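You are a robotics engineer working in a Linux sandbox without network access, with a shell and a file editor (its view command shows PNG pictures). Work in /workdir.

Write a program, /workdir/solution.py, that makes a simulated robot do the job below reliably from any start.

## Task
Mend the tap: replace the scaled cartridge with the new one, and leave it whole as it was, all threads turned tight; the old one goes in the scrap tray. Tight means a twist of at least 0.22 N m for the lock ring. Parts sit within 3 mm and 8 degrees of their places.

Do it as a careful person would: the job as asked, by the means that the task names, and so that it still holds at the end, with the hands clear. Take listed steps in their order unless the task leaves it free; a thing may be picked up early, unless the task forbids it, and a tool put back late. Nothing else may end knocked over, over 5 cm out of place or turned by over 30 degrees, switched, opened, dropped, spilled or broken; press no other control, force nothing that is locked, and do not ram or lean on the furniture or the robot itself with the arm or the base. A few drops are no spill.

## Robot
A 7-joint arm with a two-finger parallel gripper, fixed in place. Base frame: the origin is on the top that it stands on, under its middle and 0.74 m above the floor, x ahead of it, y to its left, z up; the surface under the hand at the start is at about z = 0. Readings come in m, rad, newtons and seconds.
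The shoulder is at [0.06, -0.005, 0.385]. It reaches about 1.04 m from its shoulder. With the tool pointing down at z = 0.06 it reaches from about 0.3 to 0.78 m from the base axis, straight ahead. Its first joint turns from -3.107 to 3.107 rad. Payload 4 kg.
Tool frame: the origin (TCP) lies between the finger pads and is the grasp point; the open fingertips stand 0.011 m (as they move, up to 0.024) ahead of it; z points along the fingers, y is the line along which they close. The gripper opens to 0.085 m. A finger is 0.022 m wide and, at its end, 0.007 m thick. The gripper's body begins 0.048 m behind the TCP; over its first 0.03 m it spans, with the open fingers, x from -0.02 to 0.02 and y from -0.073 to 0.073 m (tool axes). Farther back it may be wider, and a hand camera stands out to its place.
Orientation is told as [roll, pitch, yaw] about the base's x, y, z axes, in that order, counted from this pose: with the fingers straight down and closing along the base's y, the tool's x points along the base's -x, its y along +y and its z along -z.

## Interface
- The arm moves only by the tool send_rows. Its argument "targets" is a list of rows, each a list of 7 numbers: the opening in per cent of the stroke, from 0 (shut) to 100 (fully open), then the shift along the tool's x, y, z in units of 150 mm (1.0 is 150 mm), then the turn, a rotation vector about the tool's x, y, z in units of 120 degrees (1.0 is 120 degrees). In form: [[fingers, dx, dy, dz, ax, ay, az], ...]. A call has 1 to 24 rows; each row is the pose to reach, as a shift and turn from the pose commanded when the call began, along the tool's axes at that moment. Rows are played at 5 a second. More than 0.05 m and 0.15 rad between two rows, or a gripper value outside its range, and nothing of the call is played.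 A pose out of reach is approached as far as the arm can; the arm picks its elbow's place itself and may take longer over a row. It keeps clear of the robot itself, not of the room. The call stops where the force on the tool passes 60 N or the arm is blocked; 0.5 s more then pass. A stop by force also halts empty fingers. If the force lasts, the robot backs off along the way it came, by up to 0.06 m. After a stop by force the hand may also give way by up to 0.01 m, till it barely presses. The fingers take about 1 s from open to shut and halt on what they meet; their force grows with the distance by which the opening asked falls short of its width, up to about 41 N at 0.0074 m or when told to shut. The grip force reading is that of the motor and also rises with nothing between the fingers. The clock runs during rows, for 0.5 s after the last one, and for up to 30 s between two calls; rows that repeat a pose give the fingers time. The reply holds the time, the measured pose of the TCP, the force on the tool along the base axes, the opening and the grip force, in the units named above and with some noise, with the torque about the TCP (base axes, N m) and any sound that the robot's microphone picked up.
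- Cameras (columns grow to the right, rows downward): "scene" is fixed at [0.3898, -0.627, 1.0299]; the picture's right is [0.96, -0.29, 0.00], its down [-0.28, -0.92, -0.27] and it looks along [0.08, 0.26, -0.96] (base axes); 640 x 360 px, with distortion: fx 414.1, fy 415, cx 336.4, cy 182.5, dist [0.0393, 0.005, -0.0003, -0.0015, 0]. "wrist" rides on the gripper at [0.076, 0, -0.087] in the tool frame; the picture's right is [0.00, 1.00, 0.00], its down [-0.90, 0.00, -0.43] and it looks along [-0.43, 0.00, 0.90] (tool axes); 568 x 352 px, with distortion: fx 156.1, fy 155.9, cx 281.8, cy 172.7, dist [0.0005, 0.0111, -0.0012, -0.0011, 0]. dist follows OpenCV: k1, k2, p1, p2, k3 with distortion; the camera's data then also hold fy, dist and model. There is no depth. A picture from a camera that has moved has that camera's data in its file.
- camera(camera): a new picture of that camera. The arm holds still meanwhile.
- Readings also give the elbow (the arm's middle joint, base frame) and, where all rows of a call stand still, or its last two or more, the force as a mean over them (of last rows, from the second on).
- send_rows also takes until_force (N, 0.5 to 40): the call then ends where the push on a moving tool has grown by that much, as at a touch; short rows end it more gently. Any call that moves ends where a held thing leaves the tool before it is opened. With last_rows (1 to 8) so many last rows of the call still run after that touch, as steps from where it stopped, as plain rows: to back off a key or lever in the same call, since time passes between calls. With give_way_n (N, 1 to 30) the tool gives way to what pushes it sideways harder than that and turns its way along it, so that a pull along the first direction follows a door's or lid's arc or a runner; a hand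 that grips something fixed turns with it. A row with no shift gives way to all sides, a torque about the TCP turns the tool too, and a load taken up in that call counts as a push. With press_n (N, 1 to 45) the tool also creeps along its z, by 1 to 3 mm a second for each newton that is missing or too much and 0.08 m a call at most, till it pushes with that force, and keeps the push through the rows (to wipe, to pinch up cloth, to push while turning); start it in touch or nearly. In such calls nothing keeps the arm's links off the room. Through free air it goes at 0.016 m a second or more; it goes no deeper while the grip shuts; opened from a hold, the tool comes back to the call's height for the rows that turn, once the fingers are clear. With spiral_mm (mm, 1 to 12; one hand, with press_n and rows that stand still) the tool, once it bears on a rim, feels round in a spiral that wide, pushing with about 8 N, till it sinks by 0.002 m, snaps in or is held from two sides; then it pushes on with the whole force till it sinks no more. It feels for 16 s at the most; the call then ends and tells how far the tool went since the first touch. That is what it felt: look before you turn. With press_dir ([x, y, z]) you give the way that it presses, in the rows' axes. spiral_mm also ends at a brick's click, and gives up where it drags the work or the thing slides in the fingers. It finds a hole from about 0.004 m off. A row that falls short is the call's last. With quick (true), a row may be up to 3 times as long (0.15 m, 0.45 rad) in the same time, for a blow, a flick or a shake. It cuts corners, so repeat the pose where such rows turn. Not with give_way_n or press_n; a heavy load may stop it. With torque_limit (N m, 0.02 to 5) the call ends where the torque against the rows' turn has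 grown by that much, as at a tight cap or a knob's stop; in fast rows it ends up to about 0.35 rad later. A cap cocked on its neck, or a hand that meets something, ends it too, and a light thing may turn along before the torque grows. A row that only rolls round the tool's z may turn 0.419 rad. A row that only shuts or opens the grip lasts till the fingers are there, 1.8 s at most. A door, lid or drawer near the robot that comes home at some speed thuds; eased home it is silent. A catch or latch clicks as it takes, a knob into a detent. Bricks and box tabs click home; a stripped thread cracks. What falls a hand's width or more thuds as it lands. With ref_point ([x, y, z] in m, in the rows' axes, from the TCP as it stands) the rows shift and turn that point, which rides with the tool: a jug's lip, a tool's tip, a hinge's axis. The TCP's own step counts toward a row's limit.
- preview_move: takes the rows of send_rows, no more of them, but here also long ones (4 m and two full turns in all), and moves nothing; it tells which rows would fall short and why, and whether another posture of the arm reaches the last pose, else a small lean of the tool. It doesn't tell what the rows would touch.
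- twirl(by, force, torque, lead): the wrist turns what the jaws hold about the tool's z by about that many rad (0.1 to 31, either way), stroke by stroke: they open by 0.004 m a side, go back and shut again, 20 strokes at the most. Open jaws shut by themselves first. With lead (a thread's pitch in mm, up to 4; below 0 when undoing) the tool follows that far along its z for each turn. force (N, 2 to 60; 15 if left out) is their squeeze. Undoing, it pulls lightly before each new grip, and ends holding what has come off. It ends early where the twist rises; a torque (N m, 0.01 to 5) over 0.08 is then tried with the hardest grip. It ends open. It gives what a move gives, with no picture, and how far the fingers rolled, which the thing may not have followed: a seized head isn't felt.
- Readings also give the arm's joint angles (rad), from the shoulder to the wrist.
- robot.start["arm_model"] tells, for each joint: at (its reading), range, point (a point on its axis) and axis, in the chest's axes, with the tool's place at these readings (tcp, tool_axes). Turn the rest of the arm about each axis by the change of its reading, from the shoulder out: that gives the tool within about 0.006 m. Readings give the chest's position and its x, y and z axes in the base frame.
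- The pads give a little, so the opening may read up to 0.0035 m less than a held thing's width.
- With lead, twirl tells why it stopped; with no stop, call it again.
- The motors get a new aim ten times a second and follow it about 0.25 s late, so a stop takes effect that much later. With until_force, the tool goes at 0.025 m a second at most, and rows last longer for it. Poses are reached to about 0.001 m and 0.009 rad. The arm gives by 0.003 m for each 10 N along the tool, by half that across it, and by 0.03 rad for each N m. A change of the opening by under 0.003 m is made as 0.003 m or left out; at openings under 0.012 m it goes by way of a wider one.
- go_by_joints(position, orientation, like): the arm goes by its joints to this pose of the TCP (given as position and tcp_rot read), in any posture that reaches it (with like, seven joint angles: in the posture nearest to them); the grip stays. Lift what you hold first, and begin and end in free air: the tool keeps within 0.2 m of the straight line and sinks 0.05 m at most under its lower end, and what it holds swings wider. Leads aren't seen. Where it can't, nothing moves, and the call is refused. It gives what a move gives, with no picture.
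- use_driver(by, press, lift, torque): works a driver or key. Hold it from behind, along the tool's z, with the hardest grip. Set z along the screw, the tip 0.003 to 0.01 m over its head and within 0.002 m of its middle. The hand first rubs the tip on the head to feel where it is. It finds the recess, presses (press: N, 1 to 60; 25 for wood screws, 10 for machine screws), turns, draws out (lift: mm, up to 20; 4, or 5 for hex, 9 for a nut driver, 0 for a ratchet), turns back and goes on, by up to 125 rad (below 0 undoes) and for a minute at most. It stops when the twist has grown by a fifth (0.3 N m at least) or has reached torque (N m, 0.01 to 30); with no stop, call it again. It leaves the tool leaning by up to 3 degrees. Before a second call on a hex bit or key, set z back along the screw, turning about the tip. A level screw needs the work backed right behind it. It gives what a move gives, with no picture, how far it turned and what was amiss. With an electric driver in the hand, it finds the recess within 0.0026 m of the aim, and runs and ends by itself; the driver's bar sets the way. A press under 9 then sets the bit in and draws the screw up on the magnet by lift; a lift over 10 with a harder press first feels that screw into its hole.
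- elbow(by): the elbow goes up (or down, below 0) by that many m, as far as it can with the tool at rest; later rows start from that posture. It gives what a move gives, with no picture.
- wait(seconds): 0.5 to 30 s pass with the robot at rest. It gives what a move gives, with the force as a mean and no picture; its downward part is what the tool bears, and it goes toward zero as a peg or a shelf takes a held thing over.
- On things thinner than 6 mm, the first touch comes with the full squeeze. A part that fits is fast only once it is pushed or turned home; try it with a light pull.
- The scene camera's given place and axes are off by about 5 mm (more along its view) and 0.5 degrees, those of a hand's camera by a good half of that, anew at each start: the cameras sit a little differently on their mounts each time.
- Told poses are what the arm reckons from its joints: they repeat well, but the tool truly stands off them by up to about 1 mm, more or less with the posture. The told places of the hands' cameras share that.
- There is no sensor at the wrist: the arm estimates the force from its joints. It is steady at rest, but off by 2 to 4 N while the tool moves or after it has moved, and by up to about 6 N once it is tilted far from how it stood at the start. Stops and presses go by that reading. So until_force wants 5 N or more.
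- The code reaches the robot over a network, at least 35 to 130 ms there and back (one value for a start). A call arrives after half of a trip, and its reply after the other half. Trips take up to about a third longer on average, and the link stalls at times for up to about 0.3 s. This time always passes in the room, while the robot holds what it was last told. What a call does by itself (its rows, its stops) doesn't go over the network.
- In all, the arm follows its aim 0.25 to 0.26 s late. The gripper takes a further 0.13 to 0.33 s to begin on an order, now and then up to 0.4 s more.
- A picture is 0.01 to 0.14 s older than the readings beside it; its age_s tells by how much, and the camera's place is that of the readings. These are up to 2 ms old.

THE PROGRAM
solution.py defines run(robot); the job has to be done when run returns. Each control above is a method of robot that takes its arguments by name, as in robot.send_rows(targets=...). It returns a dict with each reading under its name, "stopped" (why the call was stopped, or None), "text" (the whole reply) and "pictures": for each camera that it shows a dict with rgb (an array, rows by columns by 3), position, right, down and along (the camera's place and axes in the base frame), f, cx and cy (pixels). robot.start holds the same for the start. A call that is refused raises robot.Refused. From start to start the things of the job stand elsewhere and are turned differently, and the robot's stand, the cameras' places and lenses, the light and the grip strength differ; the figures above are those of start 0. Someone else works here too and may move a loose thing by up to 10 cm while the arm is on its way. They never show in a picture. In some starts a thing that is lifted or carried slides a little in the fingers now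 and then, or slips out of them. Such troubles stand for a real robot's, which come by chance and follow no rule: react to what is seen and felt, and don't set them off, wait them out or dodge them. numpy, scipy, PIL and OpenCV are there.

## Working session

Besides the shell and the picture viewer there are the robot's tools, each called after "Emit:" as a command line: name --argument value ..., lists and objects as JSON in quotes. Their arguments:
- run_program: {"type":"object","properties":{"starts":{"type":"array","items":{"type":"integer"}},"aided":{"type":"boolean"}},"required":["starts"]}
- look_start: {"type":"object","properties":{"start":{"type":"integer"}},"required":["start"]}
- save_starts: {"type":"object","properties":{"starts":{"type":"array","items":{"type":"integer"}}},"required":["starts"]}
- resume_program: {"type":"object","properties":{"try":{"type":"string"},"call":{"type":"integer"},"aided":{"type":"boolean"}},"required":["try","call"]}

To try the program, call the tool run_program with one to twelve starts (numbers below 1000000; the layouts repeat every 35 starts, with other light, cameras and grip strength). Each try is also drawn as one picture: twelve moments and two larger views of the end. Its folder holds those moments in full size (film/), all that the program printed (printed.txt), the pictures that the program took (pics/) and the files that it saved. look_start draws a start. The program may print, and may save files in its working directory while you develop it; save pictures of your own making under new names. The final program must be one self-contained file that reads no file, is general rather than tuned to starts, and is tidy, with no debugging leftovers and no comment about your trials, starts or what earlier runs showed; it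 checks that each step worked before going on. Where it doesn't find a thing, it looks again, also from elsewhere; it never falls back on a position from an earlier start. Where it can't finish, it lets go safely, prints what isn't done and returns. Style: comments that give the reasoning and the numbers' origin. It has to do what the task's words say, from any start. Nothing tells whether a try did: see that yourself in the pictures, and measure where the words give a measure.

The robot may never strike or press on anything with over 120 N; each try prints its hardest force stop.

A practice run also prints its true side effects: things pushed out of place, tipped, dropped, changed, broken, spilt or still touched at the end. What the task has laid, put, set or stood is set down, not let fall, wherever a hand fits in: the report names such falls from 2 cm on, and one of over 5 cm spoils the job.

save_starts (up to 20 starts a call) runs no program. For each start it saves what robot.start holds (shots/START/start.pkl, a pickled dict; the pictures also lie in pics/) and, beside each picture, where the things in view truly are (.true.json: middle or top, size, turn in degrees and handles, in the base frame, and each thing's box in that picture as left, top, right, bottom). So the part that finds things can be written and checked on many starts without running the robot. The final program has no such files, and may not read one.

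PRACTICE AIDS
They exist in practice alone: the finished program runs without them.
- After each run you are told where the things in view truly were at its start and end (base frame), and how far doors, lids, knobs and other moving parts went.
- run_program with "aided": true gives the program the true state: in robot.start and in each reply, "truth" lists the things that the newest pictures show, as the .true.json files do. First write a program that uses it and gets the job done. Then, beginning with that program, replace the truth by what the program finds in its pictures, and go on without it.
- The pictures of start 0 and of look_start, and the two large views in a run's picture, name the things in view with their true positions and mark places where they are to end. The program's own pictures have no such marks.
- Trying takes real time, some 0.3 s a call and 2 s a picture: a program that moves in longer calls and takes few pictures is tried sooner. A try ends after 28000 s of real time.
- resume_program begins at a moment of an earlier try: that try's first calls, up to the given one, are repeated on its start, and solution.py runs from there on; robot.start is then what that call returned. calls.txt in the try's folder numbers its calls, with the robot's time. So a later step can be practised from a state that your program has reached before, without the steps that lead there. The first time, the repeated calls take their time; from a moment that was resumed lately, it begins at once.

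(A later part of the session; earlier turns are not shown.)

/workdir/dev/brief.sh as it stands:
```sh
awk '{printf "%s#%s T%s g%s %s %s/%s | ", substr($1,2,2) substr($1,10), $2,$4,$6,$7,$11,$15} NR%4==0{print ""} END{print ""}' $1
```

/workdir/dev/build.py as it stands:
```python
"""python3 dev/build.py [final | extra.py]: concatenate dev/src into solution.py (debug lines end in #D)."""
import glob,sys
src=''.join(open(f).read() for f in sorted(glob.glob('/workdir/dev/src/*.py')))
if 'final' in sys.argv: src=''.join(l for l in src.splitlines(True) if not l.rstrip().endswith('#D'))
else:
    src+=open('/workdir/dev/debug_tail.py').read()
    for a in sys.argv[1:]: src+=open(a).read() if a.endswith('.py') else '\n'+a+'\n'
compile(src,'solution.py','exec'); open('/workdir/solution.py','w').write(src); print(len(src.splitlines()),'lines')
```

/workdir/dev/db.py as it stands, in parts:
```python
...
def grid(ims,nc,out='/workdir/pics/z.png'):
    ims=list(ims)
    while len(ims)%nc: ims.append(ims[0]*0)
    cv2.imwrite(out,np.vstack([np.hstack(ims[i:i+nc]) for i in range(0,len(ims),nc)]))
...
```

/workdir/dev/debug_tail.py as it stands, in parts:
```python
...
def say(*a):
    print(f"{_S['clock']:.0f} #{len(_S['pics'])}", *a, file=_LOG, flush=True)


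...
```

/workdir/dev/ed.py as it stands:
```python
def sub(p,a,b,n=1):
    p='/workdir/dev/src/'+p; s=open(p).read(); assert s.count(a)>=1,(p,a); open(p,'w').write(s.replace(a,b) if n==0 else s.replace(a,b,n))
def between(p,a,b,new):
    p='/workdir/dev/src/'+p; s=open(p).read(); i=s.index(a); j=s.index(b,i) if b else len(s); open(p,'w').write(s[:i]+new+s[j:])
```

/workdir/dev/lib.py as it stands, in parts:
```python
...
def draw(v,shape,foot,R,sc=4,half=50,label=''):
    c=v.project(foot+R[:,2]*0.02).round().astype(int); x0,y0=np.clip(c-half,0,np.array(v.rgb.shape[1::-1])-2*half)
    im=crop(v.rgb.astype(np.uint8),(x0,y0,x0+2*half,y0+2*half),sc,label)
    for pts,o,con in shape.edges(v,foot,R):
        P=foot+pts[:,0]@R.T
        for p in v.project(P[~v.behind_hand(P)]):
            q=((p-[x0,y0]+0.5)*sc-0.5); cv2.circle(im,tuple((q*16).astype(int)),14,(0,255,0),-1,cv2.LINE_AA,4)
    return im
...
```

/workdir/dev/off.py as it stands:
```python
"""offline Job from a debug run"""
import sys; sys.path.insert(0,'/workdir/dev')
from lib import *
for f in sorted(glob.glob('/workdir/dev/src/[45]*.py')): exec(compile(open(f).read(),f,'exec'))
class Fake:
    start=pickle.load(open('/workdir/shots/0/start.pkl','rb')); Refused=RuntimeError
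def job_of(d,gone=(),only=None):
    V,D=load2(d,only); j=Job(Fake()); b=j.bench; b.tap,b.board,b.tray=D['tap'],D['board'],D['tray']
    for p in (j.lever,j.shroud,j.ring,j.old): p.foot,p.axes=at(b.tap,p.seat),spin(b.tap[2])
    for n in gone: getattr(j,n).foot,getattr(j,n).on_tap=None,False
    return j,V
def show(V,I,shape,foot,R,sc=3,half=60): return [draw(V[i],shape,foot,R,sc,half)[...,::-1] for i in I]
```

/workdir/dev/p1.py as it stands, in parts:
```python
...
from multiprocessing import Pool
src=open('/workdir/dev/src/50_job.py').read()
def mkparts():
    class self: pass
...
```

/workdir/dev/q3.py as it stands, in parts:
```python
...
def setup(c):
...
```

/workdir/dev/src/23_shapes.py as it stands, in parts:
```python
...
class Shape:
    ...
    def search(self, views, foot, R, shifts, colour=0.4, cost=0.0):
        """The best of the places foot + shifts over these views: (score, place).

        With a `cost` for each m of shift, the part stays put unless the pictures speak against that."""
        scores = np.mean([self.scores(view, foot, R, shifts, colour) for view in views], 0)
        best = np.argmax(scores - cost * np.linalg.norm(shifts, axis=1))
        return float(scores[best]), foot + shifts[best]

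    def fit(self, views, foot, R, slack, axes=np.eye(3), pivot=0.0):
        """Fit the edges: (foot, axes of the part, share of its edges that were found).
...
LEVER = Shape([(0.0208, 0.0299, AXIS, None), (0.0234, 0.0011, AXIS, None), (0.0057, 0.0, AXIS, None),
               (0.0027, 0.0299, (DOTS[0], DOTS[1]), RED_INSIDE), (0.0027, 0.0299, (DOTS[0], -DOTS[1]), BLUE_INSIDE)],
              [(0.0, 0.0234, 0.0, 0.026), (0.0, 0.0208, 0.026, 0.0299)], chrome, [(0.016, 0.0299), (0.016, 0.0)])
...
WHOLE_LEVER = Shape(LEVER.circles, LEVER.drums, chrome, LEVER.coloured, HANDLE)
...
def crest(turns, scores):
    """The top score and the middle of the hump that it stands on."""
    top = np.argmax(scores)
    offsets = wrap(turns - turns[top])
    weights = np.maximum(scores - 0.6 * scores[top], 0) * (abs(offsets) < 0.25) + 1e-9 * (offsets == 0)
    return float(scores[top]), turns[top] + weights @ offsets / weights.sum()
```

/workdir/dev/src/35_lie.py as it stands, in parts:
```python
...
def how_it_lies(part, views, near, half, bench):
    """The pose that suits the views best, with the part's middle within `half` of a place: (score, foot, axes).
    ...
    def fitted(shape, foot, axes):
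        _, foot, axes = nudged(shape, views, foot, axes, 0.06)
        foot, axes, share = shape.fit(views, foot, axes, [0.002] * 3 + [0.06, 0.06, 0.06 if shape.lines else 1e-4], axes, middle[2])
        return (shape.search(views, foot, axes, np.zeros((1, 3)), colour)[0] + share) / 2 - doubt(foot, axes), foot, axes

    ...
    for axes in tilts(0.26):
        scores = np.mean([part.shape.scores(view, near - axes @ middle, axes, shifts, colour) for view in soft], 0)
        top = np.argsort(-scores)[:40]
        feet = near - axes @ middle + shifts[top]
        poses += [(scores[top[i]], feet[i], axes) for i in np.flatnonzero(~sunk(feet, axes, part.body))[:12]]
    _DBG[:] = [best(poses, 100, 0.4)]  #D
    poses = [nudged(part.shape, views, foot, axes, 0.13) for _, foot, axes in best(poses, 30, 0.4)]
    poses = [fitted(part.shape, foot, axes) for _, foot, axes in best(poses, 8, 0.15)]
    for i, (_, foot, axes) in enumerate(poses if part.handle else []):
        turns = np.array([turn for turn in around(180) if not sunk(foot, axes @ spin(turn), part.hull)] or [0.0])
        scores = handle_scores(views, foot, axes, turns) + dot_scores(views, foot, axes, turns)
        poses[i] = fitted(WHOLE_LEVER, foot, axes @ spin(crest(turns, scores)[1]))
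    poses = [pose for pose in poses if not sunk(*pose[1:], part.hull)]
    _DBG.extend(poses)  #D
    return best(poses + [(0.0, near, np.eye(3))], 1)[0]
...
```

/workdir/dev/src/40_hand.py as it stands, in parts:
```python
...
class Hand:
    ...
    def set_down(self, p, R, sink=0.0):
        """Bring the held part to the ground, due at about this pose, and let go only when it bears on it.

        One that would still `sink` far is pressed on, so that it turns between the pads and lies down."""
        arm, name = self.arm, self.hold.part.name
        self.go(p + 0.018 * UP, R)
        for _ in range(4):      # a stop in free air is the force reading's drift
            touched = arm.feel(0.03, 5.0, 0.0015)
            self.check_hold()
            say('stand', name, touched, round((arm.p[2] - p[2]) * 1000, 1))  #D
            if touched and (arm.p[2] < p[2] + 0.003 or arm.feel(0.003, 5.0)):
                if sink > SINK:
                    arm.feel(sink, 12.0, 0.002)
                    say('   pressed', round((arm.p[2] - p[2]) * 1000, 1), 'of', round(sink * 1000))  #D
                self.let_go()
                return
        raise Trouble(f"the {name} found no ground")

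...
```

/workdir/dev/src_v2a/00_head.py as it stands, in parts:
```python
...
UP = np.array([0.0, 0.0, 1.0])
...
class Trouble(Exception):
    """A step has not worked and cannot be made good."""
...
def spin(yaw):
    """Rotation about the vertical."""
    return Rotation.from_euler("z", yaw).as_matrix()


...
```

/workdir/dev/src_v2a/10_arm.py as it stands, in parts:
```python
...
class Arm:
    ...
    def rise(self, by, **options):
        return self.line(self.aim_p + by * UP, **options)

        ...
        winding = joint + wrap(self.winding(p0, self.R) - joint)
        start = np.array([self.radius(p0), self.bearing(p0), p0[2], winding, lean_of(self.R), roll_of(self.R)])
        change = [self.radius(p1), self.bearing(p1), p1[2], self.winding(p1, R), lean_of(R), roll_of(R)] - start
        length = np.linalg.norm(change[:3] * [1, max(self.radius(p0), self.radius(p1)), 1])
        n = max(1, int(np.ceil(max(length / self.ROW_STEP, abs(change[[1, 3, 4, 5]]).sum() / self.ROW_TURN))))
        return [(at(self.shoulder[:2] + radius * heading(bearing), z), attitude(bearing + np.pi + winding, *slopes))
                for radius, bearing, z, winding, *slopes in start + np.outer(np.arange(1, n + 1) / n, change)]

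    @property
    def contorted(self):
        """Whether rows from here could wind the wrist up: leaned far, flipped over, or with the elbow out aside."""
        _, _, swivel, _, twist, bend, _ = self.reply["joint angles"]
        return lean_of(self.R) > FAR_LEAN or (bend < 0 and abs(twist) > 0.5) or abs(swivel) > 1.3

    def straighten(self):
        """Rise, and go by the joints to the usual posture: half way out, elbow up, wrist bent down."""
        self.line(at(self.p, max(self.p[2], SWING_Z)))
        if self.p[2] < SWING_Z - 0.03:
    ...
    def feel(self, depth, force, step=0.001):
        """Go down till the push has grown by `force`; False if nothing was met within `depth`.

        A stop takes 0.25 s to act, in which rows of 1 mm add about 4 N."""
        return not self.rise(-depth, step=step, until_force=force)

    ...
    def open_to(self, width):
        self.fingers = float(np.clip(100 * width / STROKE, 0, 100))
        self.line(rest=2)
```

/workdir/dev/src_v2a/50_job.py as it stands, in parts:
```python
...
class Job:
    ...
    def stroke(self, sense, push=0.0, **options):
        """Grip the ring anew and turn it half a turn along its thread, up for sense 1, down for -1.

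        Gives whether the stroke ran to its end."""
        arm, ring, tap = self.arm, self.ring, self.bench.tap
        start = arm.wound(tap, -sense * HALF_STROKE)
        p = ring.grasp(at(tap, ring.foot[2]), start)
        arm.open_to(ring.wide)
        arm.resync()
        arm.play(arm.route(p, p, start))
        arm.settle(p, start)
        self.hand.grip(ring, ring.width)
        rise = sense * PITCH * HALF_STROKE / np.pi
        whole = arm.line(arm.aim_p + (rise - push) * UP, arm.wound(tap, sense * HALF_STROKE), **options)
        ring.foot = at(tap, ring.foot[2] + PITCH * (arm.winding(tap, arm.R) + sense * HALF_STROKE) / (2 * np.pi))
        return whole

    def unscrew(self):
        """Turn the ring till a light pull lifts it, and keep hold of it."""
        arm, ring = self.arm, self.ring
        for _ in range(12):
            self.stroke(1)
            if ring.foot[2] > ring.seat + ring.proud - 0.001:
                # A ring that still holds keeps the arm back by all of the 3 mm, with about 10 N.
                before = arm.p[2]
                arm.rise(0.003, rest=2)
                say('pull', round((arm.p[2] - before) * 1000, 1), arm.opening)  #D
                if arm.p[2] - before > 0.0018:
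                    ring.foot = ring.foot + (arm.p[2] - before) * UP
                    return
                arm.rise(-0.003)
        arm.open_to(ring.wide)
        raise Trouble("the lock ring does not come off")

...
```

Emit:
run_program --starts '[216,220,223,224,226,227,228,229,230,233,234,236]' --aided true

```text
start 216: the program ran to its end; ended at 726 s after 467 calls; force stops 0; side effects: none; picture: runs/034_start216/film.png
truly, at the start (base frame, m): mixer tap middle [0.054, -0.48, 0.083], turned -48.0 degrees; cartridge middle [0.105, -0.676, 0.043], turned 116.0 degrees; dome shroud middle [0.074, -0.502, 0.158], turned -48.0 degrees; tap lever middle [0.053, -0.478, 0.188], turned -48.0 degrees; scrap tray top [0.296, -0.701, 0.013], turned -43.0 degrees
truly, at the end (base frame, m): mixer tap middle [0.054, -0.48, 0.083], turned -48.0 degrees; dome shroud middle [0.074, -0.502, 0.158], turned -48.0 degrees; tap lever middle [0.052, -0.478, 0.188], turned -48.0 degrees; scaled cartridge middle [0.296, -0.703, 0.047], turned -44.0 degrees; scrap tray top [0.296, -0.701, 0.013], turned -43.0 degrees; mixer tap kit board middle [0.047, -0.498, 0.005], turned -43.0 degrees; mixer tap leaflet middle [0.336, -0.325, 0.133], turned -34.0 degrees; scrap tray middle [0.296, -0.701, 0.023], turned -43.0 degrees
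The tap is mended, and the scaled cartridge stands in the tray.

start 220: the program ran to its end; ended at 1231 s after 738 calls; force stops 0; side effects: none; picture: runs/034_start220/film.png
truly, at the start (base frame, m): mixer tap middle [0.003, -0.463, 0.083], turned -35.0 degrees; cartridge middle [0.102, -0.614, 0.043], turned -35.0 degrees; dome shroud middle [0.027, -0.481, 0.158], turned -35.0 degrees; tap lever middle [0.001, -0.462, 0.188], turned -35.0 degrees; scrap tray top [0.289, -0.733, 0.013], turned -47.0 degrees; mixer tap leaflet middle [0.364, -0.319, 0.133], turned -55.0 degrees; mixer tap kit board middle [0.055, -0.514, 0.005], turned -47.0 degrees
truly, at the end (base frame, m): mixer tap middle [0.003, -0.464, 0.083], turned -35.0 degrees; dome shroud middle [0.027, -0.481, 0.158], turned -35.0 degrees; tap lever middle [0.001, -0.462, 0.188], turned -36.0 degrees; scaled cartridge middle [0.289, -0.735, 0.047], turned -18.0 degrees; scrap tray top [0.289, -0.733, 0.013], turned -47.0 degrees; mixer tap kit board middle [0.055, -0.514, 0.005], turned -47.0 degrees; mixer tap leaflet middle [0.364, -0.319, 0.133], turned -55.0 degrees
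snap the lever on: the lever slipped out of the fingers
snap the lever on: the lever slipped out of the fingers
snap the lever on: the lever slipped out of the fingers
The tap is mended, and the scaled cartridge stands in the tray.

start 223: the program ran to its end; ended at 769 s after 504 calls; force stops 0; side effects: none; picture: runs/034_start223/film.png
truly, at the start (base frame, m): mixer tap middle [0.02, -0.563, 0.083], turned -48.0 degrees; cartridge middle [0.011, -0.732, 0.043], turned 121.0 degrees; dome shroud middle [0.041, -0.585, 0.158], turned -48.0 degrees; tap lever middle [0.019, -0.561, 0.188], turned -48.0 degrees; scrap tray top [0.246, -0.736, 0.013], turned -46.0 degrees
truly, at the end (base frame, m): mixer tap middle [0.021, -0.563, 0.083], turned -48.0 degrees; dome shroud middle [0.041, -0.585, 0.158], turned -48.0 degrees; tap lever middle [0.019, -0.561, 0.188], turned -48.0 degrees; scaled cartridge middle [0.247, -0.733, 0.047], turned -45.0 degrees; scrap tray top [0.246, -0.736, 0.013], turned -46.0 degrees; mixer tap kit board middle [0.01, -0.519, 0.005], turned -46.0 degrees; scrap tray middle [0.246, -0.736, 0.023], turned -46.0 degrees; mixer tap leaflet middle [0.213, -0.299, 0.133], turned -37.0 degrees
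The tap is mended, and the scaled cartridge stands in the tray.

start 224: the program ran to its end; ended at 755 s after 474 calls; force stops 0; side effects: none; picture: runs/034_start224/film.png
truly, at the start (base frame, m): mixer tap middle [0.279, -0.318, 0.083], turned 13.0 degrees; cartridge middle [0.524, -0.402, 0.043], turned -120.0 degrees; dome shroud middle [0.309, -0.311, 0.158], turned 13.0 degrees; tap lever middle [0.277, -0.318, 0.188], turned 13.0 degrees; scrap tray top [0.542, -0.292, 0.013], turned 95.0 degrees; mixer tap leaflet middle [0.397, 0.031, 0.133], turned 6.0 degrees
truly, at the end (base frame, m): mixer tap middle [0.279, -0.318, 0.083], turned 13.0 degrees; dome shroud middle [0.308, -0.311, 0.158], turned 14.0 degrees; tap lever middle [0.277, -0.318, 0.188], turned 12.0 degrees; scaled cartridge middle [0.543, -0.293, 0.047], turned 30.0 degrees; scrap tray top [0.542, -0.292, 0.013], turned 95.0 degrees; mixer tap kit board middle [0.309, -0.307, 0.005], turned 0.0 degrees; scrap tray middle [0.542, -0.292, 0.023], turned 95.0 degrees; mixer tap leaflet middle [0.397, 0.031, 0.133], turned 6.0 degrees
The tap is mended, and the scaled cartridge stands in the tray.

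start 226: the program ran to its end; ended at 723 s after 467 calls; force stops 0; side effects: none; picture: runs/034_start226/film.png
truly, at the start (base frame, m): mixer tap middle [0.033, -0.507, 0.083], turned -59.0 degrees; cartridge middle [0.169, -0.616, 0.043], turned -142.0 degrees; dome shroud middle [0.048, -0.533, 0.158], turned -59.0 degrees; tap lever middle [0.032, -0.505, 0.188], turned -59.0 degrees; scrap tray top [0.266, -0.681, 0.013], turned -43.0 degrees; mixer tap leaflet middle [0.269, -0.267, 0.133], turned -34.0 degrees; mixer tap kit board middle [0.02, -0.475, 0.005], turned -43.0 degrees
truly, at the end (base frame, m): mixer tap middle [0.033, -0.507, 0.083], turned -59.0 degrees; dome shroud middle [0.048, -0.533, 0.158], turned -59.0 degrees; tap lever middle [0.031, -0.505, 0.188], turned -59.0 degrees; scaled cartridge middle [0.268, -0.677, 0.047], turned -45.0 degrees; scrap tray top [0.266, -0.68, 0.013], turned -43.0 degrees; mixer tap kit board middle [0.02, -0.475, 0.005], turned -43.0 degrees; scrap tray middle [0.266, -0.68, 0.023], turned -43.0 degrees; mixer tap leaflet middle [0.269, -0.267, 0.133], turned -34.0 degrees
The tap is mended, and the scaled cartridge stands in the tray.

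start 227: the program ran to its end; ended at 985 s after 669 calls; force stops 0; side effects: none; picture: runs/034_start227/film.png
truly, at the start (base frame, m): mixer tap middle [0.335, -0.391, 0.083], turned 10.0 degrees; cartridge middle [0.603, -0.483, 0.043], turned 84.0 degrees; dome shroud middle [0.365, -0.386, 0.158], turned 10.0 degrees; tap lever middle [0.333, -0.392, 0.188], turned 10.0 degrees; scrap tray top [0.735, -0.361, 0.013], turned 1.0 degrees
truly, at the end (base frame, m): mixer tap middle [0.336, -0.391, 0.083], turned 10.0 degrees; dome shroud middle [0.365, -0.386, 0.158], turned 15.0 degrees; tap lever middle [0.333, -0.391, 0.188], turned 9.0 degrees; scaled cartridge middle [0.737, -0.362, 0.047], turned 29.0 degrees; scrap tray top [0.736, -0.361, 0.013], turned 1.0 degrees; mixer tap kit board middle [0.416, -0.387, 0.005], turned 1.0 degrees; mixer tap leaflet middle [0.443, -0.054, 0.133], turned 10.0 degrees
screw the lock ring tight: the lock ring slipped out of the fingers
The tap is mended, and the scaled cartridge stands in the tray.

start 228: the program ran to its end; ended at 778 s after 471 calls; force stops 0; side effects: none; picture: runs/034_start228/film.png
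truly, at the start (base frame, m): mixer tap middle [0.248, -0.302, 0.083], turned 20.0 degrees; cartridge middle [0.447, -0.382, 0.043], turned -102.0 degrees; dome shroud middle [0.276, -0.292, 0.158], turned 20.0 degrees; tap lever middle [0.246, -0.303, 0.188], turned 20.0 degrees; scrap tray top [0.497, -0.263, 0.013], turned 92.0 degrees; scrap tray middle [0.497, -0.263, 0.023], turned 92.0 degrees; mixer tap kit board middle [0.302, -0.314, 0.005], turned 0.0 degrees
truly, at the end (base frame, m): mixer tap middle [0.248, -0.302, 0.083], turned 20.0 degrees; dome shroud middle [0.277, -0.292, 0.158], turned 20.0 degrees; tap lever middle [0.246, -0.303, 0.188], turned 20.0 degrees; scaled cartridge middle [0.498, -0.266, 0.047], turned 29.0 degrees; scrap tray top [0.498, -0.263, 0.013], turned 92.0 degrees; mixer tap kit board middle [0.303, -0.314, 0.005], turned 0.0 degrees; scrap tray middle [0.498, -0.263, 0.023], turned 92.0 degrees; mixer tap leaflet middle [0.412, 0.018, 0.133], turned -3.0 degrees
The tap is mended, and the scaled cartridge stands in the tray.

start 229: the program ran to its end; ended at 801 s after 502 calls; force stops 0; side effects: none; picture: runs/034_start229/film.png
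truly, at the start (base frame, m): mixer tap middle [0.241, -0.318, 0.083], turned -9.0 degrees; cartridge middle [0.465, -0.33, 0.043], turned -54.0 degrees; dome shroud middle [0.271, -0.323, 0.158], turned -9.0 degrees; tap lever middle [0.239, -0.318, 0.188], turned -9.0 degrees; scrap tray top [0.657, -0.311, 0.013], turned -1.0 degrees; mixer tap leaflet middle [0.393, -0.005, 0.133], turned -1.0 degrees
truly, at the end (base frame, m): mixer tap middle [0.241, -0.318, 0.083], turned -9.0 degrees; dome shroud middle [0.271, -0.323, 0.158], turned -9.0 degrees; tap lever middle [0.239, -0.318, 0.188], turned -9.0 degrees; scaled cartridge middle [0.653, -0.304, 0.047], turned 30.0 degrees; scrap tray top [0.657, -0.311, 0.013], turned -1.0 degrees; mixer tap kit board middle [0.336, -0.324, 0.005], turned -1.0 degrees; mixer tap leaflet middle [0.393, -0.005, 0.133], turned -1.0 degrees
The tap is mended, and the scaled cartridge stands in the tray.

start 230: the program ran to its end; ended at 733 s after 445 calls; force stops 0; side effects: none; picture: runs/034_start230/film.png
truly, at the start (base frame, m): mixer tap middle [0.053, -0.474, 0.083], turned -55.0 degrees; cartridge middle [0.176, -0.629, 0.043], turned -129.0 degrees; dome shroud middle [0.071, -0.499, 0.158], turned -55.0 degrees; tap lever middle [0.052, -0.473, 0.188], turned -55.0 degrees; scrap tray top [0.29, -0.724, 0.013], turned -46.0 degrees; mixer tap kit board middle [0.053, -0.508, 0.005], turned -46.0 degrees; mixer tap leaflet middle [0.309, -0.267, 0.133], turned -28.0 degrees
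truly, at the end (base frame, m): mixer tap middle [0.053, -0.475, 0.083], turned -55.0 degrees; dome shroud middle [0.07, -0.499, 0.158], turned -55.0 degrees; tap lever middle [0.052, -0.473, 0.188], turned -54.0 degrees; scaled cartridge middle [0.288, -0.723, 0.047], turned -45.0 degrees; scrap tray top [0.29, -0.724, 0.013], turned -46.0 degrees; mixer tap kit board middle [0.053, -0.508, 0.005], turned -46.0 degrees; mixer tap leaflet middle [0.309, -0.267, 0.133], turned -28.0 degrees; scrap tray middle [0.29, -0.724, 0.023], turned -46.0 degrees
The tap is mended, and the scaled cartridge stands in the tray.

start 233: the program ran to its end; ended at 945 s after 564 calls; force stops 0; side effects: none; picture: runs/034_start233/film.png
truly, at the start (base frame, m): mixer tap middle [0.626, -0.139, 0.083], turned 129.0 degrees; cartridge middle [0.688, 0.01, 0.043], turned -160.0 degrees; dome shroud middle [0.607, -0.116, 0.158], turned 129.0 degrees; tap lever middle [0.627, -0.141, 0.188], turned 129.0 degrees; scrap tray top [0.364, 0.129, 0.013], turned 136.0 degrees; mixer tap leaflet middle [0.409, -0.305, 0.133], turned 139.0 degrees
truly, at the end (base frame, m): mixer tap middle [0.626, -0.139, 0.083], turned 129.0 degrees; dome shroud middle [0.607, -0.116, 0.158], turned 133.0 degrees; tap lever middle [0.628, -0.14, 0.188], turned 132.0 degrees; scaled cartridge middle [0.363, 0.133, 0.047], turned 177.0 degrees; scrap tray top [0.364, 0.129, 0.013], turned 136.0 degrees; mixer tap kit board middle [0.608, -0.079, 0.005], turned 136.0 degrees; mixer tap leaflet middle [0.409, -0.305, 0.133], turned 139.0 degrees
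put the scaled cartridge in the tray: the scaled cartridge slipped out of the fingers
put the new cartridge in: the new cartridge slipped out of the fingers
The tap is mended, and the scaled cartridge stands in the tray.

start 234: the program ran to its end; ended at 872 s after 568 calls; force stops 0; side effects: none; picture: runs/034_start234/film.png
truly, at the start (base frame, m): mixer tap middle [0.084, -0.55, 0.083], turned -53.0 degrees; cartridge middle [0.232, -0.661, 0.043], turned -76.0 degrees; dome shroud middle [0.102, -0.574, 0.158], turned -53.0 degrees; tap lever middle [0.083, -0.548, 0.188], turned -53.0 degrees; scrap tray top [0.202, -0.839, 0.013], turned 111.0 degrees; mixer tap kit board middle [0.071, -0.573, 0.005], turned -45.0 degrees; mixer tap leaflet middle [0.31, -0.42, 0.133], turned -45.0 degrees
truly, at the end (base frame, m): mixer tap middle [0.084, -0.55, 0.083], turned -53.0 degrees; dome shroud middle [0.102, -0.574, 0.158], turned -60.0 degrees; tap lever middle [0.083, -0.548, 0.188], turned -53.0 degrees; scaled cartridge middle [0.2, -0.839, 0.047], turned -45.0 degrees; scrap tray top [0.202, -0.839, 0.013], turned 111.0 degrees; mixer tap kit board middle [0.071, -0.573, 0.005], turned -45.0 degrees; mixer tap leaflet middle [0.31, -0.42, 0.133], turned -45.0 degrees; scrap tray middle [0.202, -0.839, 0.023], turned 111.0 degrees
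put the new cartridge in: the new cartridge slipped out of the fingers
The tap is mended, and the scaled cartridge stands in the tray.

start 236: the program ran to its end; ended at 722 s after 469 calls; force stops 0; side effects: none; picture: runs/034_start236/film.png
truly, at the start (base frame, m): mixer tap middle [0.311, 0.343, 0.083], turned 92.0 degrees; cartridge middle [0.258, 0.565, 0.043], turned 130.0 degrees; dome shroud middle [0.31, 0.373, 0.158], turned 92.0 degrees; tap lever middle [0.311, 0.341, 0.188], turned 92.0 degrees; scrap tray top [0.291, 0.737, 0.013], turned 90.0 degrees
truly, at the end (base frame, m): mixer tap middle [0.311, 0.343, 0.083], turned 92.0 degrees; dome shroud middle [0.31, 0.373, 0.158], turned 91.0 degrees; tap lever middle [0.31, 0.341, 0.188], turned 91.0 degrees; scaled cartridge middle [0.29, 0.738, 0.047], turned 105.0 degrees; scrap tray top [0.291, 0.737, 0.013], turned 90.0 degrees; mixer tap kit board middle [0.313, 0.417, 0.005], turned 90.0 degrees
The tap is mended, and the scaled cartridge stands in the tray.
```

```bash
cd /workdir; python3 dev/sum2.py runs/034*; python3 dev/sum3.py runs/034_start220 runs/034_start227 runs/034_start233 runs/034_start234; sh dev/brief.sh /tmp/lever_after.txt
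```

```text
216 | meas#19 lev [0.41, 0.4, 0.82] -0.3,0.0; nip18:0.00; nip3:0.66; STOP[#50 row 3: the held thing left the tool; the c]; press lev -1.3 True; 726s
220 | nip8:0.63; STOP[#54 row 5: the held thing left the tool; the c]; <the lever slipped out of the fingers>; SHORT#68; STOP[#76 row 5: the held thing left the tool; the c]; THUD; <the lever slipped out of the fingers>; spot#91 lev 0.42 0.69; pointer#91 0.18; STOP[#91 row 15: the held thing left the tool; the ]; <the lever slipped out of the fingers>; spot#106 lev 0.47 0.8; stand lev 6.3; 1231s
223 | lean new 0.3; nip17:0.61; meas#50 shr [0.41, 0.41, 0.57] 0.8,1.4; press shr -1.5 True; STOP[#50 row 3: the held thing left the tool; the c]; 769s
224 | nip18:0.19; nip3:0.83; press shr -1.4 True; 755s
226 | nip12:0.56; 723s
227 | lean new 0.3; low new (0.0,0.0) 6.8; low new (1.0,0.0) 6.7; low new (0.5,0.9) 6.9; low new (-0.5,0.9) 6.9; again#39 rin [0.06, -19.0, -6.0, 0.0]; spot#40 rin 0.08 0.12; STOP[#57 row 5: the held thing left the tool; the c]; THUD; <the lock ring slipped out of the fingers>; stand rin 2.1; low rin (0.0,0.0) 2.6; nip18:-0.10; nip18:-0.20; nip4:0.63; 985s
228 | meas#19 lev [0.36, 0.38, 0.71] -0.2,-0.1; nip18:-0.07; nip7:0.56; meas#56 lev [0.39, 0.4, 0.76] -0.2,-0.1; 778s
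229 | meas#19 lev [0.37, 0.41, 0.78] -0.1,0.2; nip18:0.43; nip3:0.60; 801s
230 | nip15:0.65; 733s
233 | survey ?; spot#21 lev 0.39 0.69; spot#24 shr 0.52 0.63; STOP[#27 row 5: the held thing left the tool; the c]; <the scaled cartridge slipped out of the fingers>; STOP[#38 row 4: the held thing left the tool; the c]; THUD; <the new cartridge slipped out of the fingers>; nip3:0.66; spot#73 shr 0.52 0.77; meas#78 shr [0.4, 0.38, 0.62] -0.3,-0.3; STOP[#78 row 3: the held thing left the tool; the c]; spot#79 lev 0.55 0.92; again#80 lev [0.39, 1.0, 0.0, 0.0]; again#81 lev [0.41, 0.0, 0.0, 0.0]; reg#82 lev sh0.73 x0.8 z0.5 p-3.6 y-0.9; 945s
234 | stand lev 18.0; meas#22 shr [0.4, 0.4, 0.47] 0.6,0.1; stand shr 3.0; STOP[#33 row 4: the held thing left the tool; the c]; THUD; <the new cartridge slipped out of the fingers>; nip18:0.40; STOP[#73 row 3: the held thing left the tool; the c]; 872s
236 | nip5:0.61; meas#51 shr [0.41, 0.41, 0.59] -0.2,-0.1; 722s
== 220
701 #54 <the lever slipped>
716 #58 insp lever s0.43 t75 | true [0.256, -0.587, 0.024] t180 e305
768 #68 insp lever s0.74 t180 | true [0.256, -0.587, 0.024] t180 e1
768 #68 pick_up lever w0.047 l-0.39 r0.0 wi-1.49 room 0.012
793 #68 park lever [-0.211 -0.268 0.038] l1.15 wi-2.38 room 0.062
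814 #68 !short [-0.212, -0.301, 0.322]
837 #72 insp lever s0.65 t90 | true [-0.164, -0.278, 0.027] t88 e2
837 #72 pick_up lever w0.047 l0.0 r0.0 wi0.05 room 0.008
865 #72 park lever [-0.179 -0.265 0.047] l0.03 wi1.49 room 0.056
895 #76 insp lever s0.68 t88 | true [-0.162, -0.232, 0.027] t88 e1
895 #76 pick_up lever w0.047 l-0.1 r-0.0 wi-1.67 room 0.008
928 #76 park lever [-0.193 -0.251 0.026] l1.2 wi-2.38 room 0.038
933 #76 !heard: thud
933 #76 <the lever slipped>
949 #80 insp lever s0.37 t85 | true [-0.105, -0.128, 0.024] t0 e331
1012 #90 insp lever s0.6 t0 | true [-0.105, -0.128, 0.024] t0 e1
1041 #91 <the lever slipped>
1057 #95 insp lever s0.43 t75 | true [-0.123, -0.138, 0.024] t0 e387
1119 #105 insp lever s0.68 t0 | true [-0.123, -0.138, 0.024] t0 e1
1231 #112 END cpu 113
== 227
515 #57 <the lock ring slipped>
530 #61 insp lock s0.42 t14 | true [0.039, -0.414, 0.017] t0 e358
581 #71 insp lock s0.79 t7 | true [0.039, -0.414, 0.017] t0 e1
581 #71 pick_up lock ring w0.048 l-0.08 r-0.08 wi0.54 room 0.014
600 #71 park lock ring [0.056 -0.345 0.036] l0.0 wi0.04 room 0.055
629 #75 insp lock s0.82 t1 | true [0.056, -0.346, 0.017] t0 e1
985 #95 END cpu 72
== 233
331 #27 <the scaled cart slipped>
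346 #31 insp scaled s0.64 t3 | true [0.608, -0.115, 0.157] t0 e2
408 #38 <the new cart slipped>
423 #42 insp new s0.0 t0 | true [0.635, 0.039, 0.026] t90 e242
475 #52 insp new s0.68 t90 | true [0.635, 0.039, 0.026] t90 e1
475 #52 pick_up new cart w0.034 l-0.39 r-0.0 wi1.95 room 0.012
505 #52 park new cart [0.491 0.174 0.049] l1.18 wi-1.94 room 0.019
550 #56 insp new s0.82 t0 | true [0.492, 0.159, 0.043] t0 e2
945 #84 END cpu 69
== 234
350 #33 <the new cart slipped>
364 #37 insp new s0.0 t0 | true [0.215, -0.739, 0.028] t90 e270
418 #47 insp new s0.65 t88 | true [0.215, -0.739, 0.028] t90 e2
418 #47 pick_up new cart w0.012 l-0.09 r-0.38 wi-1.2 room 0.006
448 #47 park new cart [-0.211 -0.431 0.082] l1.2 wi-1.79 room 0.032
484 #51 insp new s0.77 t0 | true [-0.21, -0.435, 0.043] t0 e2
872 #79 END cpu 57
```

```bash
cd /workdir && grep -n "stand lever\|stand shroud\|spot lever\|spot shroud" runs/034_start234/log.txt | head; sed -n '/STEP put the new/,/STEP screw/p' runs/034_start227/log.txt | cut -c1-200; sleep 200; sh dev/brief.sh /tmp/lever_after.txt
```

```text
20:106 #19 stand lever True 18.0
22:110 #20 spot lever [-0.0982 -0.4013  0.009 ] 0.73 0.8
33:138 #22 stand shroud True 3.0
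35:141 #23 spot shroud [-0.2198 -0.3547  0.009 ] 0.74 0.69
149:746 #68 spot shroud [-0.2194 -0.353   0.009 ] 0.76 0.75
170:816 #74 spot lever [-0.0981 -0.4007  0.009 ] 0.81 0.94
336 #29 STEP put the new cartridge in
342 #31 plinth [ 0.3557 -0.0784 -0.8803]
342 #31 measure 0.82 0.64 0.82 [-0.014   0.3989] 0.1437
347 #32 spot new cartridge [ 0.6021 -0.4824  0.009 ] 0.93 1.0
347 #32 pointer 0.6 84.05290082820645
347 #32 fetch new cartridge twist 90.0 lean 0.3 winding 0.6233323950687986
353 #33 again new cartridge 0.76 [-1. -1.  0.]
353 #33    joint [-0.1265 -0.363  -0.3469] [ 0.602  -0.4827  0.0086] 0.84
355 #34 again new cartridge 0.75 [-1.  0.  0.]
355 #34    joint [-0.023  -0.1528  0.1468] [ 0.602  -0.4829  0.0088] 0.82
359 #34 grip new cartridge 0.0088 38.8
366 #35       truth cartridge [0.365, -0.386, 0.201] 11.0 0
366 #35 regard new cartridge 0.72 0.56 foot [-0.5604  0.0272 -0.562 ] turn [ 0.0001  0.4203 -0.    ]
366 #35 plinth [ 0.1678 -0.8792 -1.2292]
379 #35   off [-0.0854  0.1766]
387 #35 lower new cartridge 0 0 0 True 6.8 [-1.3, -0.1, 3.8] []
388 #35   off [-0.0217  0.0797]
389 #35 lower new cartridge 1.0 0.0 0.05 True 6.7 [-0.7, 0.1, 1.9] []
390 #35   off [ 0.2831 -0.1273]
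392 #35 lower new cartridge 0.5 0.9 -0.05 True 6.9 [-0.1, -0.8, 1.4] []
393 #35   off [-0.2288 -0.1692]
395 #35 lower new cartridge -0.5 0.9 0.05 True 6.9 [-0.3, -0.6, 2.1] []
398 #35 examine new cartridge
401 #36       truth cartridge [0.365, -0.387, 0.157] 13.0 0
403 #37 plinth [ 0.4061 -0.4376 -1.5685]
403 #37 measure 0.78 0.75 0.88 [0.3699 0.1867] 0.1221
403 #37 STEP screw the lock ring tight
```

```bash
cd /workdir && sed -n 12,36p runs/034_start234/log.txt | cut -c1-200; awk '$2>98 && $2<112' runs/034_start234/calls.txt; grep -h " stand " runs/0[23][0-9]_start*/log.txt | awk '{printf "%s ", $(NF-1) ":" int($NF)}' | tr ' ' '\n' | sort | uniq -c | sort -k1 -n -r | head -30 | tr '\n' ';'; ps aux | grep q3 | head -2
```

```text
70 #17 STEP take the lever off
70 #17 examine lever
86 #19 plinth [ 0.1276 -0.077   0.2373]
86 #19 measure 0.4 0.42 0.79 [-0.3028  0.2935] 0.1722
96 #19 grip lever 0.0463 35.3
98 #19   !heard: pop
100 #19 off lever ['pop']
100 #19 park lever [-0.0986 -0.4028  0.0347] lean 0.0 winding 0.38 room 0.055
106 #19 stand lever True 18.0
110 #20       truth tap lever [-0.098, -0.368, 0.024] -90.0 0
110 #20 spot lever [-0.0982 -0.4013  0.009 ] 0.73 0.8
110 #20 STEP take the shroud off
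110 #20 examine shroud
115 #21       truth lock ring [0.102, -0.574, 0.155] -53.0 0
115 #21       truth scaled cartridge [0.101, -0.574, 0.157] -53.0 0
117 #22 plinth [ 0.301  -0.3744 -0.1524]
117 #22 measure 0.4 0.4 0.47 [0.5648 0.1258] 0.1418
125 #22 grip shroud 0.0556 34.9
127 #22   !heard: pop
129 #22 off shroud ['pop', 'pop']
129 #22 park shroud [-0.2188 -0.3533  0.033 ] lean -0.0 winding -0.12 room 0.049
138 #22 stand shroud True 3.0
141 #23       truth dome shroud [-0.22, -0.354, 0.022] -105.0 0
141 #23 spot shroud [-0.2198 -0.3547  0.009 ] 0.74 0.69
141 #23 STEP take the lock ring off
70 98.5 s send_rows
71 100.3 s send_rows
72 103.0 s send_rows
73 104.6 s send_rows
74 106.0 s send_rows
75 107.4 s send_rows
76 109.0 s send_rows
77 110.2 s send_rows
78 110.2 s camera
79 111.9 s send_rows
agent     7825  0.0  0.0   4320  2612 ?        S    07:51   0:00 grep q3
```

```bash
cd /workdir && python3 - <<'E'
exec(open('/workdir/dev/ed.py').read())
sub('10_arm.py','''    @property
    def twist(self):''','''    def held_back(self, by):
        """Try a small rise or descent and tell whether the arm gives instead, as it does by 3 mm for 10 N."""
        before = self.p[2]
        self.rise(by, rest=2)
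        say('held_back', by, round((self.p[2] - before) * 1000, 1))  #D
        if (self.p[2] - before) / by > 0.6:
            return False
        self.rise(-by)
        return True

    @property
    def twist(self):''')
sub('40_hand.py','(arm.p[2] < p[2] + 0.003 or arm.feel(0.003, 5.0))','(arm.p[2] < p[2] + 0.003 or arm.held_back(-0.003))')
between('50_job.py','            if ring.foot[2] > ring.seat + ring.proud - 0.001:','        arm.open_to(ring.wide)\n        raise Trouble("the lock ring does not come off")','''            if ring.foot[2] > ring.seat + ring.proud - 0.001 and not arm.held_back(0.003):
                ring.foot = ring.foot + 0.003 * UP
                return
''')
E
grep -h " pull " runs/03[0-9]_start*/log.txt | awk '{print $4}' | sort -n | uniq -c | tr '\n' ';'; sleep 240;  sh dev/brief.sh /tmp/lever_after.txt
```

```text
     37 0.0;      5 0.1;      1 2.3;      3 2.4;      2 2.6;      2 2.7;      2 2.8;      4 2.9;      1 3.1;      1 3.2;      2 3.3;      1 3.4;      2 3.6;280#26 T0 g0 e1 0.68/0.00 | 280#32 T-1 g5 e0 0.38/0.38 | 280#59 T174 g176 e1 0.77/0.00 | 280#66 T89 g96 e33 0.34/0.00 | 
280#70 T89 g81 e52 0.30/0.00 | 280#74 T89 g98 e37 0.36/0.00 | 280#81 T-1 g90 e0 0.37/0.00 | 280#85 T-1 g83 e0 0.42/0.00 | 
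280#95 T-1 g0 e0 0.00/0.00 | 280#99 T-1 g85 e0 0.62/0.49 | 282#23 T180 g178 e2 0.69/0.00 | 282#30 T88 g90 e3 0.58/0.39 | 
282#37 T0 g1 e1 0.72/0.00 | 284#23 T78 g78 e1 0.56/0.37 | 285#20 T-1 g9 e0 0.37/0.33 | 285#39 T-1 g105 e0 0.35/0.00 | 
285#43 T-1 g83 e0 0.35/0.00 | 285#47 T-1 g81 e0 0.39/0.00 | 285#54 T-1 g77 e0 0.40/0.00 | 285#58 T88 g89 e1 0.66/0.00 | 
285#65 T-1 g85 e0 0.33/0.00 | 285#80 T88 g88 e1 0.67/0.00 | 285#87 T-1 g104 e0 0.22/0.00 | 285#113 T-1 g99 e0 0.28/0.00 | 
286#23 T-1 g93 e0 0.35/0.34 | 286#27 T-1 g105 e0 0.35/0.00 | 286#31 T-1 g101 e0 0.17/0.00 | 286#41 T-1 g86 e0 0.42/0.00 | 
286#45 T-1 g81 e0 0.34/0.00 | 286#49 T-1 g92 e0 0.34/0.00 | 286#56 T-1 g67 e0 0.59/0.00 | 286#63 T-1 g91 e0 0.53/0.00 | 
286#70 T-1 g95 e0 0.58/0.00 | 286#77 T-1 g91 e0 0.52/0.00 | 287#79 T0 g0 e1 0.69/0.28 | 290#23 T0 g0 e1 0.67/0.00 | 
2910#24 T72 g72 e1 0.64/0.31 | 2910#28 T0 g3 e1 0.66/0.00 | 292#29 T180 g179 e1 0.71/0.00 | 292#33 T88 g91 e3 0.55/0.29 | 
294#23 T72 g72 e1 0.65/0.00 | 294#33 T0 g2 e1 0.66/0.00 | 296#29 T180 g179 e2 0.71/0.00 | 296#33 T88 g91 e2 0.59/0.33 | 
296#43 T180 g179 e1 0.67/0.00 | 296#47 T88 g90 e2 0.58/0.29 | 296#51 T88 g89 e1 0.64/0.24 | 298#23 T0 g3 e3 0.57/0.00 | 
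298#29 T-1 g87 e0 0.40/0.00 | 298#39 T-1 g80 e0 0.36/0.31 | 298#43 T-1 g76 e0 0.41/0.33 | 298#47 T-1 g83 e0 0.41/0.00 | 
298#51 T-1 g89 e0 0.34/0.00 | 298#69 T-1 g61 e0 0.31/0.00 | 298#77 T-1 g87 e0 0.40/0.00 | 298#81 T-1 g79 e0 0.39/0.00 | 
298#99 T-1 g0 e0 0.00/0.00 | 298#159 T-1 g0 e0 0.00/0.00 | 298#163 T-1 g76 e0 0.44/0.31 | 298#171 T-1 g83 e0 0.41/0.00 | 
298#189 T-1 g78 e0 0.40/0.25 | 298#201 T-1 g86 e0 0.38/0.29 | 3011#29 T180 g177 e2 0.75/0.00 | 3011#33 T88 g92 e6 0.54/0.47 | 
3011#37 T0 g3 e2 0.69/0.00 | 3012#29 T180 g178 e1 0.69/0.00 | 3012#39 T89 g87 e2 0.63/0.00 | 3012#43 T-1 g1 e0 0.73/0.23 | 
3013#29 T60 g107 e22 0.25/0.23 | 3013#33 T60 g60 e1 0.67/0.29 | 3013#71 T60 g60 e1 0.66/0.35 | 3014#23 T77 g76 e3 0.57/0.00 | 
3014#33 T-1 g75 e0 0.40/0.00 | 3014#37 T-1 g83 e0 0.41/0.00 | 3014#41 T-1 g100 e0 0.31/0.23 | 3014#45 T-1 g99 e0 0.26/0.00 | 
3014#55 T-1 g84 e0 0.48/0.26 | 3014#65 T-1 g78 e0 0.45/0.00 | 3014#73 T-1 g84 e0 0.41/0.25 | 3014#77 T-1 g69 e0 0.44/0.00 | 
3014#85 T0 g0 e1 0.71/0.00 | 3015#23 T-1 g8 e0 0.42/0.36 | 3015#33 T180 g177 e1 0.76/0.00 | 3017#30 T180 g177 e2 0.66/0.00 | 
3017#34 T88 g90 e1 0.59/0.30 | 3017#38 T0 g1 e1 0.68/0.00 | 302#29 T180 g179 e1 0.73/0.00 | 302#33 T88 g92 e3 0.55/0.26 | 
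302#37 T0 g3 e1 0.71/0.00 | 306#29 T180 g178 e1 0.71/0.00 | 306#33 T88 g91 e2 0.58/0.31 | 306#37 T-1 g1 e0 0.71/0.23 | 
307#23 T73 g73 e1 0.57/0.39 | 307#27 T0 g0 e1 0.68/0.00 | 309#30 T180 g175 e3 0.69/0.00 | 309#34 T89 g90 e7 0.53/0.35 | 
309#38 T0 g1 e3 0.64/0.00 | 3214#29 T170 g171 e2 0.70/0.00 | 3214#33 T88 g88 e2 0.66/0.28 | 3214#43 T88 g89 e2 0.66/0.30 | 
3214#53 T0 g2 e2 0.68/0.00 | 3218#190 T0 g1 e1 0.72/0.00 | 
```

```bash
cd /workdir && cat > dev/q4.py <<'E'
exec(open('/workdir/dev/q3.py').read().split("if __name__")[0])
ims=[]
for a in sys.argv[1:]:
    run,n=a.split('#'); c=[c for c in C if c['run']==run and c['n']==int(n)][0]; j,part,views=setup(c)
    s,f,R=how_it_lies(part,views,c['near'],c['half'],j.bench); print(run,n,round(s,2),f,R[:,2],c['near'],c['T'] and (c['T']['centre'],c['T']['tilt']))
    ims+=[draw(v,WHOLE_LEVER if part.handle else part.shape,f,R,2,60) for v in views]
grid(ims,4)
E
OMP_NUM_THREADS=1 python3 dev/q4.py 028_start6#56 030_start14#55 028_start0#70 030_start13#29
```

```text
028_start6 56 0.59 [ 0.285 -0.744  0.032] [ 0.667 -0.631  0.396] [ 0.264 -0.773  0.038] ([-0.241, -0.332, 0.027], 88)
030_start14 55 0.48 [ 0.613 -0.486  0.02 ] [-0.003  0.994  0.112] [ 0.618 -0.454  0.031] ([0.285, -0.317, 0.166], 77)
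028_start0 70 0.3 [ 0.023 -0.504  0.03 ] [-0.428  0.89   0.159] [ 0.031 -0.52   0.038] ([0.019, -0.466, 0.024], 89)
030_start13 29 0.25 [-0.075 -0.468  0.054] [-0.875 -0.388 -0.29 ] [-0.105 -0.469  0.031] ([-0.081, -0.493, 0.055], 60)
```

View /workdir/pics/z.png

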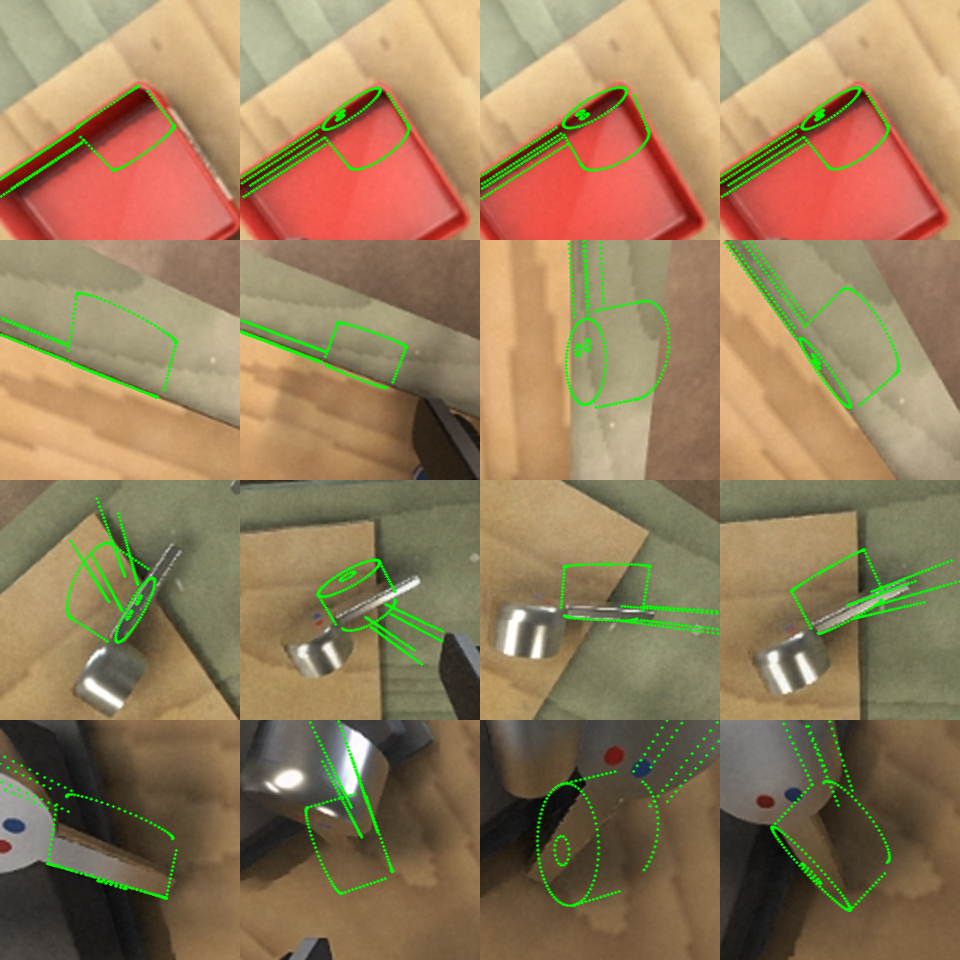

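```bash
cd /workdir && python3 dev/cases.py >/dev/null; cat > dev/q5.py <<'E'
exec(open('/workdir/dev/q3.py').read().split("if __name__")[0])
import re
old={(l.split()[0],int(l.split()[1])):float(l.split()[10]) for l in open('/tmp/lever_after.txt')}
S=[c for c in C if c['part']=='lever' and .405<old.get((c['run'],c['n']),c['score'])<.62][int(sys.argv[1])::2]
for c in S:
    j,part,views=setup(c)
    s,f,R=how_it_lies(part,views,c['near'],c['half'],j.bench)
    hub=LEVER.search(views,f,R,np.zeros((1,3)),0)[0]; sh=LEVER.fit(views,f,R,[1e-4]*6)[2]
    e=np.linalg.norm(f+R@[-.032,0,part.height/2]-c['T']['centre'])*1000 if c['T'] else 999
    print('TRUE ' if e<10 else 'false',c['run'],c['n'],f'{s:.2f} hub {hub:.2f} {sh:.2f} mean {(hub+sh)/2:.2f}',flush=True)
E
(OMP_NUM_THREADS=1 python3 dev/q5.py 0 > /tmp/a.txt & OMP_NUM_THREADS=1 python3 dev/q5.py 1 > /tmp/b.txt; wait); sort /tmp/a.txt /tmp/b.txt | awk '{printf "%s %s/%s | ", $1,$4,$9}'
```

```text
TRUE 0.58/0.55 | TRUE 0.56/0.61 | TRUE 0.55/0.53 | TRUE 0.59/0.54 | TRUE 0.58/0.56 | TRUE 0.57/0.62 | TRUE 0.54/0.40 | TRUE 0.57/0.61 | TRUE 0.59/0.52 | TRUE 0.55/0.55 | TRUE 0.58/0.51 | TRUE 0.57/0.62 | TRUE 0.53/0.56 | TRUE 0.60/0.69 | false 0.42/0.37 | false 0.42/0.32 | false 0.59/0.40 | false 0.53/0.32 | false 0.58/0.43 | false 0.52/0.35 | false 0.44/0.30 | false 0.41/0.34 | false 0.41/0.31 | false 0.41/0.29 | false 0.41/0.25 | false 0.48/0.34 | false 0.45/0.30 | false 0.41/0.26 | false 0.44/0.36 | false 0.42/0.39 | false 0.43/0.42 | 
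```

```bash
cd /workdir && python3 - <<'E'
exec(open('/workdir/dev/ed.py').read())
sub('35_lie.py','for i, (_, foot, axes) in enumerate(poses if part.handle else []):','for i, (hub, foot, axes) in enumerate(poses if part.handle else []):')
sub('35_lie.py','''        poses[i] = fitted(WHOLE_LEVER, foot, axes @ spin(crest(turns, scores)[1]))
''','''        whole, foot, axes = fitted(WHOLE_LEVER, foot, axes @ spin(crest(turns, scores)[1]))
        poses[i] = (hub + whole) / 2, foot, axes    # the handle alone would fit any straight edge
''')
E
(OMP_NUM_THREADS=1 python3 dev/q5.py 0 > /tmp/a.txt & OMP_NUM_THREADS=1 python3 dev/q5.py 1 > /tmp/b.txt; wait); sort /tmp/a.txt /tmp/b.txt | awk '{printf "%s %s | ", $1,$4}'; python3 dev/build.py "DROPS=2" "RATE={'lev':.25,'shr':.5,'loc':.4,'sca':.4,'new':.4}" "SALT=5" "EARLY=.4"
```

```text
TRUE 0.59 | TRUE 0.56 | TRUE 0.56 | TRUE 0.58 | TRUE 0.58 | TRUE 0.53 | TRUE 0.49 | TRUE 0.57 | TRUE 0.59 | TRUE 0.56 | TRUE 0.54 | TRUE 0.58 | TRUE 0.50 | TRUE 0.58 | false 0.40 | false 0.37 | false 0.50 | false 0.48 | false 0.49 | false 0.49 | false 0.38 | false 0.38 | false 0.37 | false 0.35 | false 0.36 | false 0.40 | false 0.38 | false 0.35 | false 0.35 | false 0.41 | false 0.44 | 2078 lines
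```

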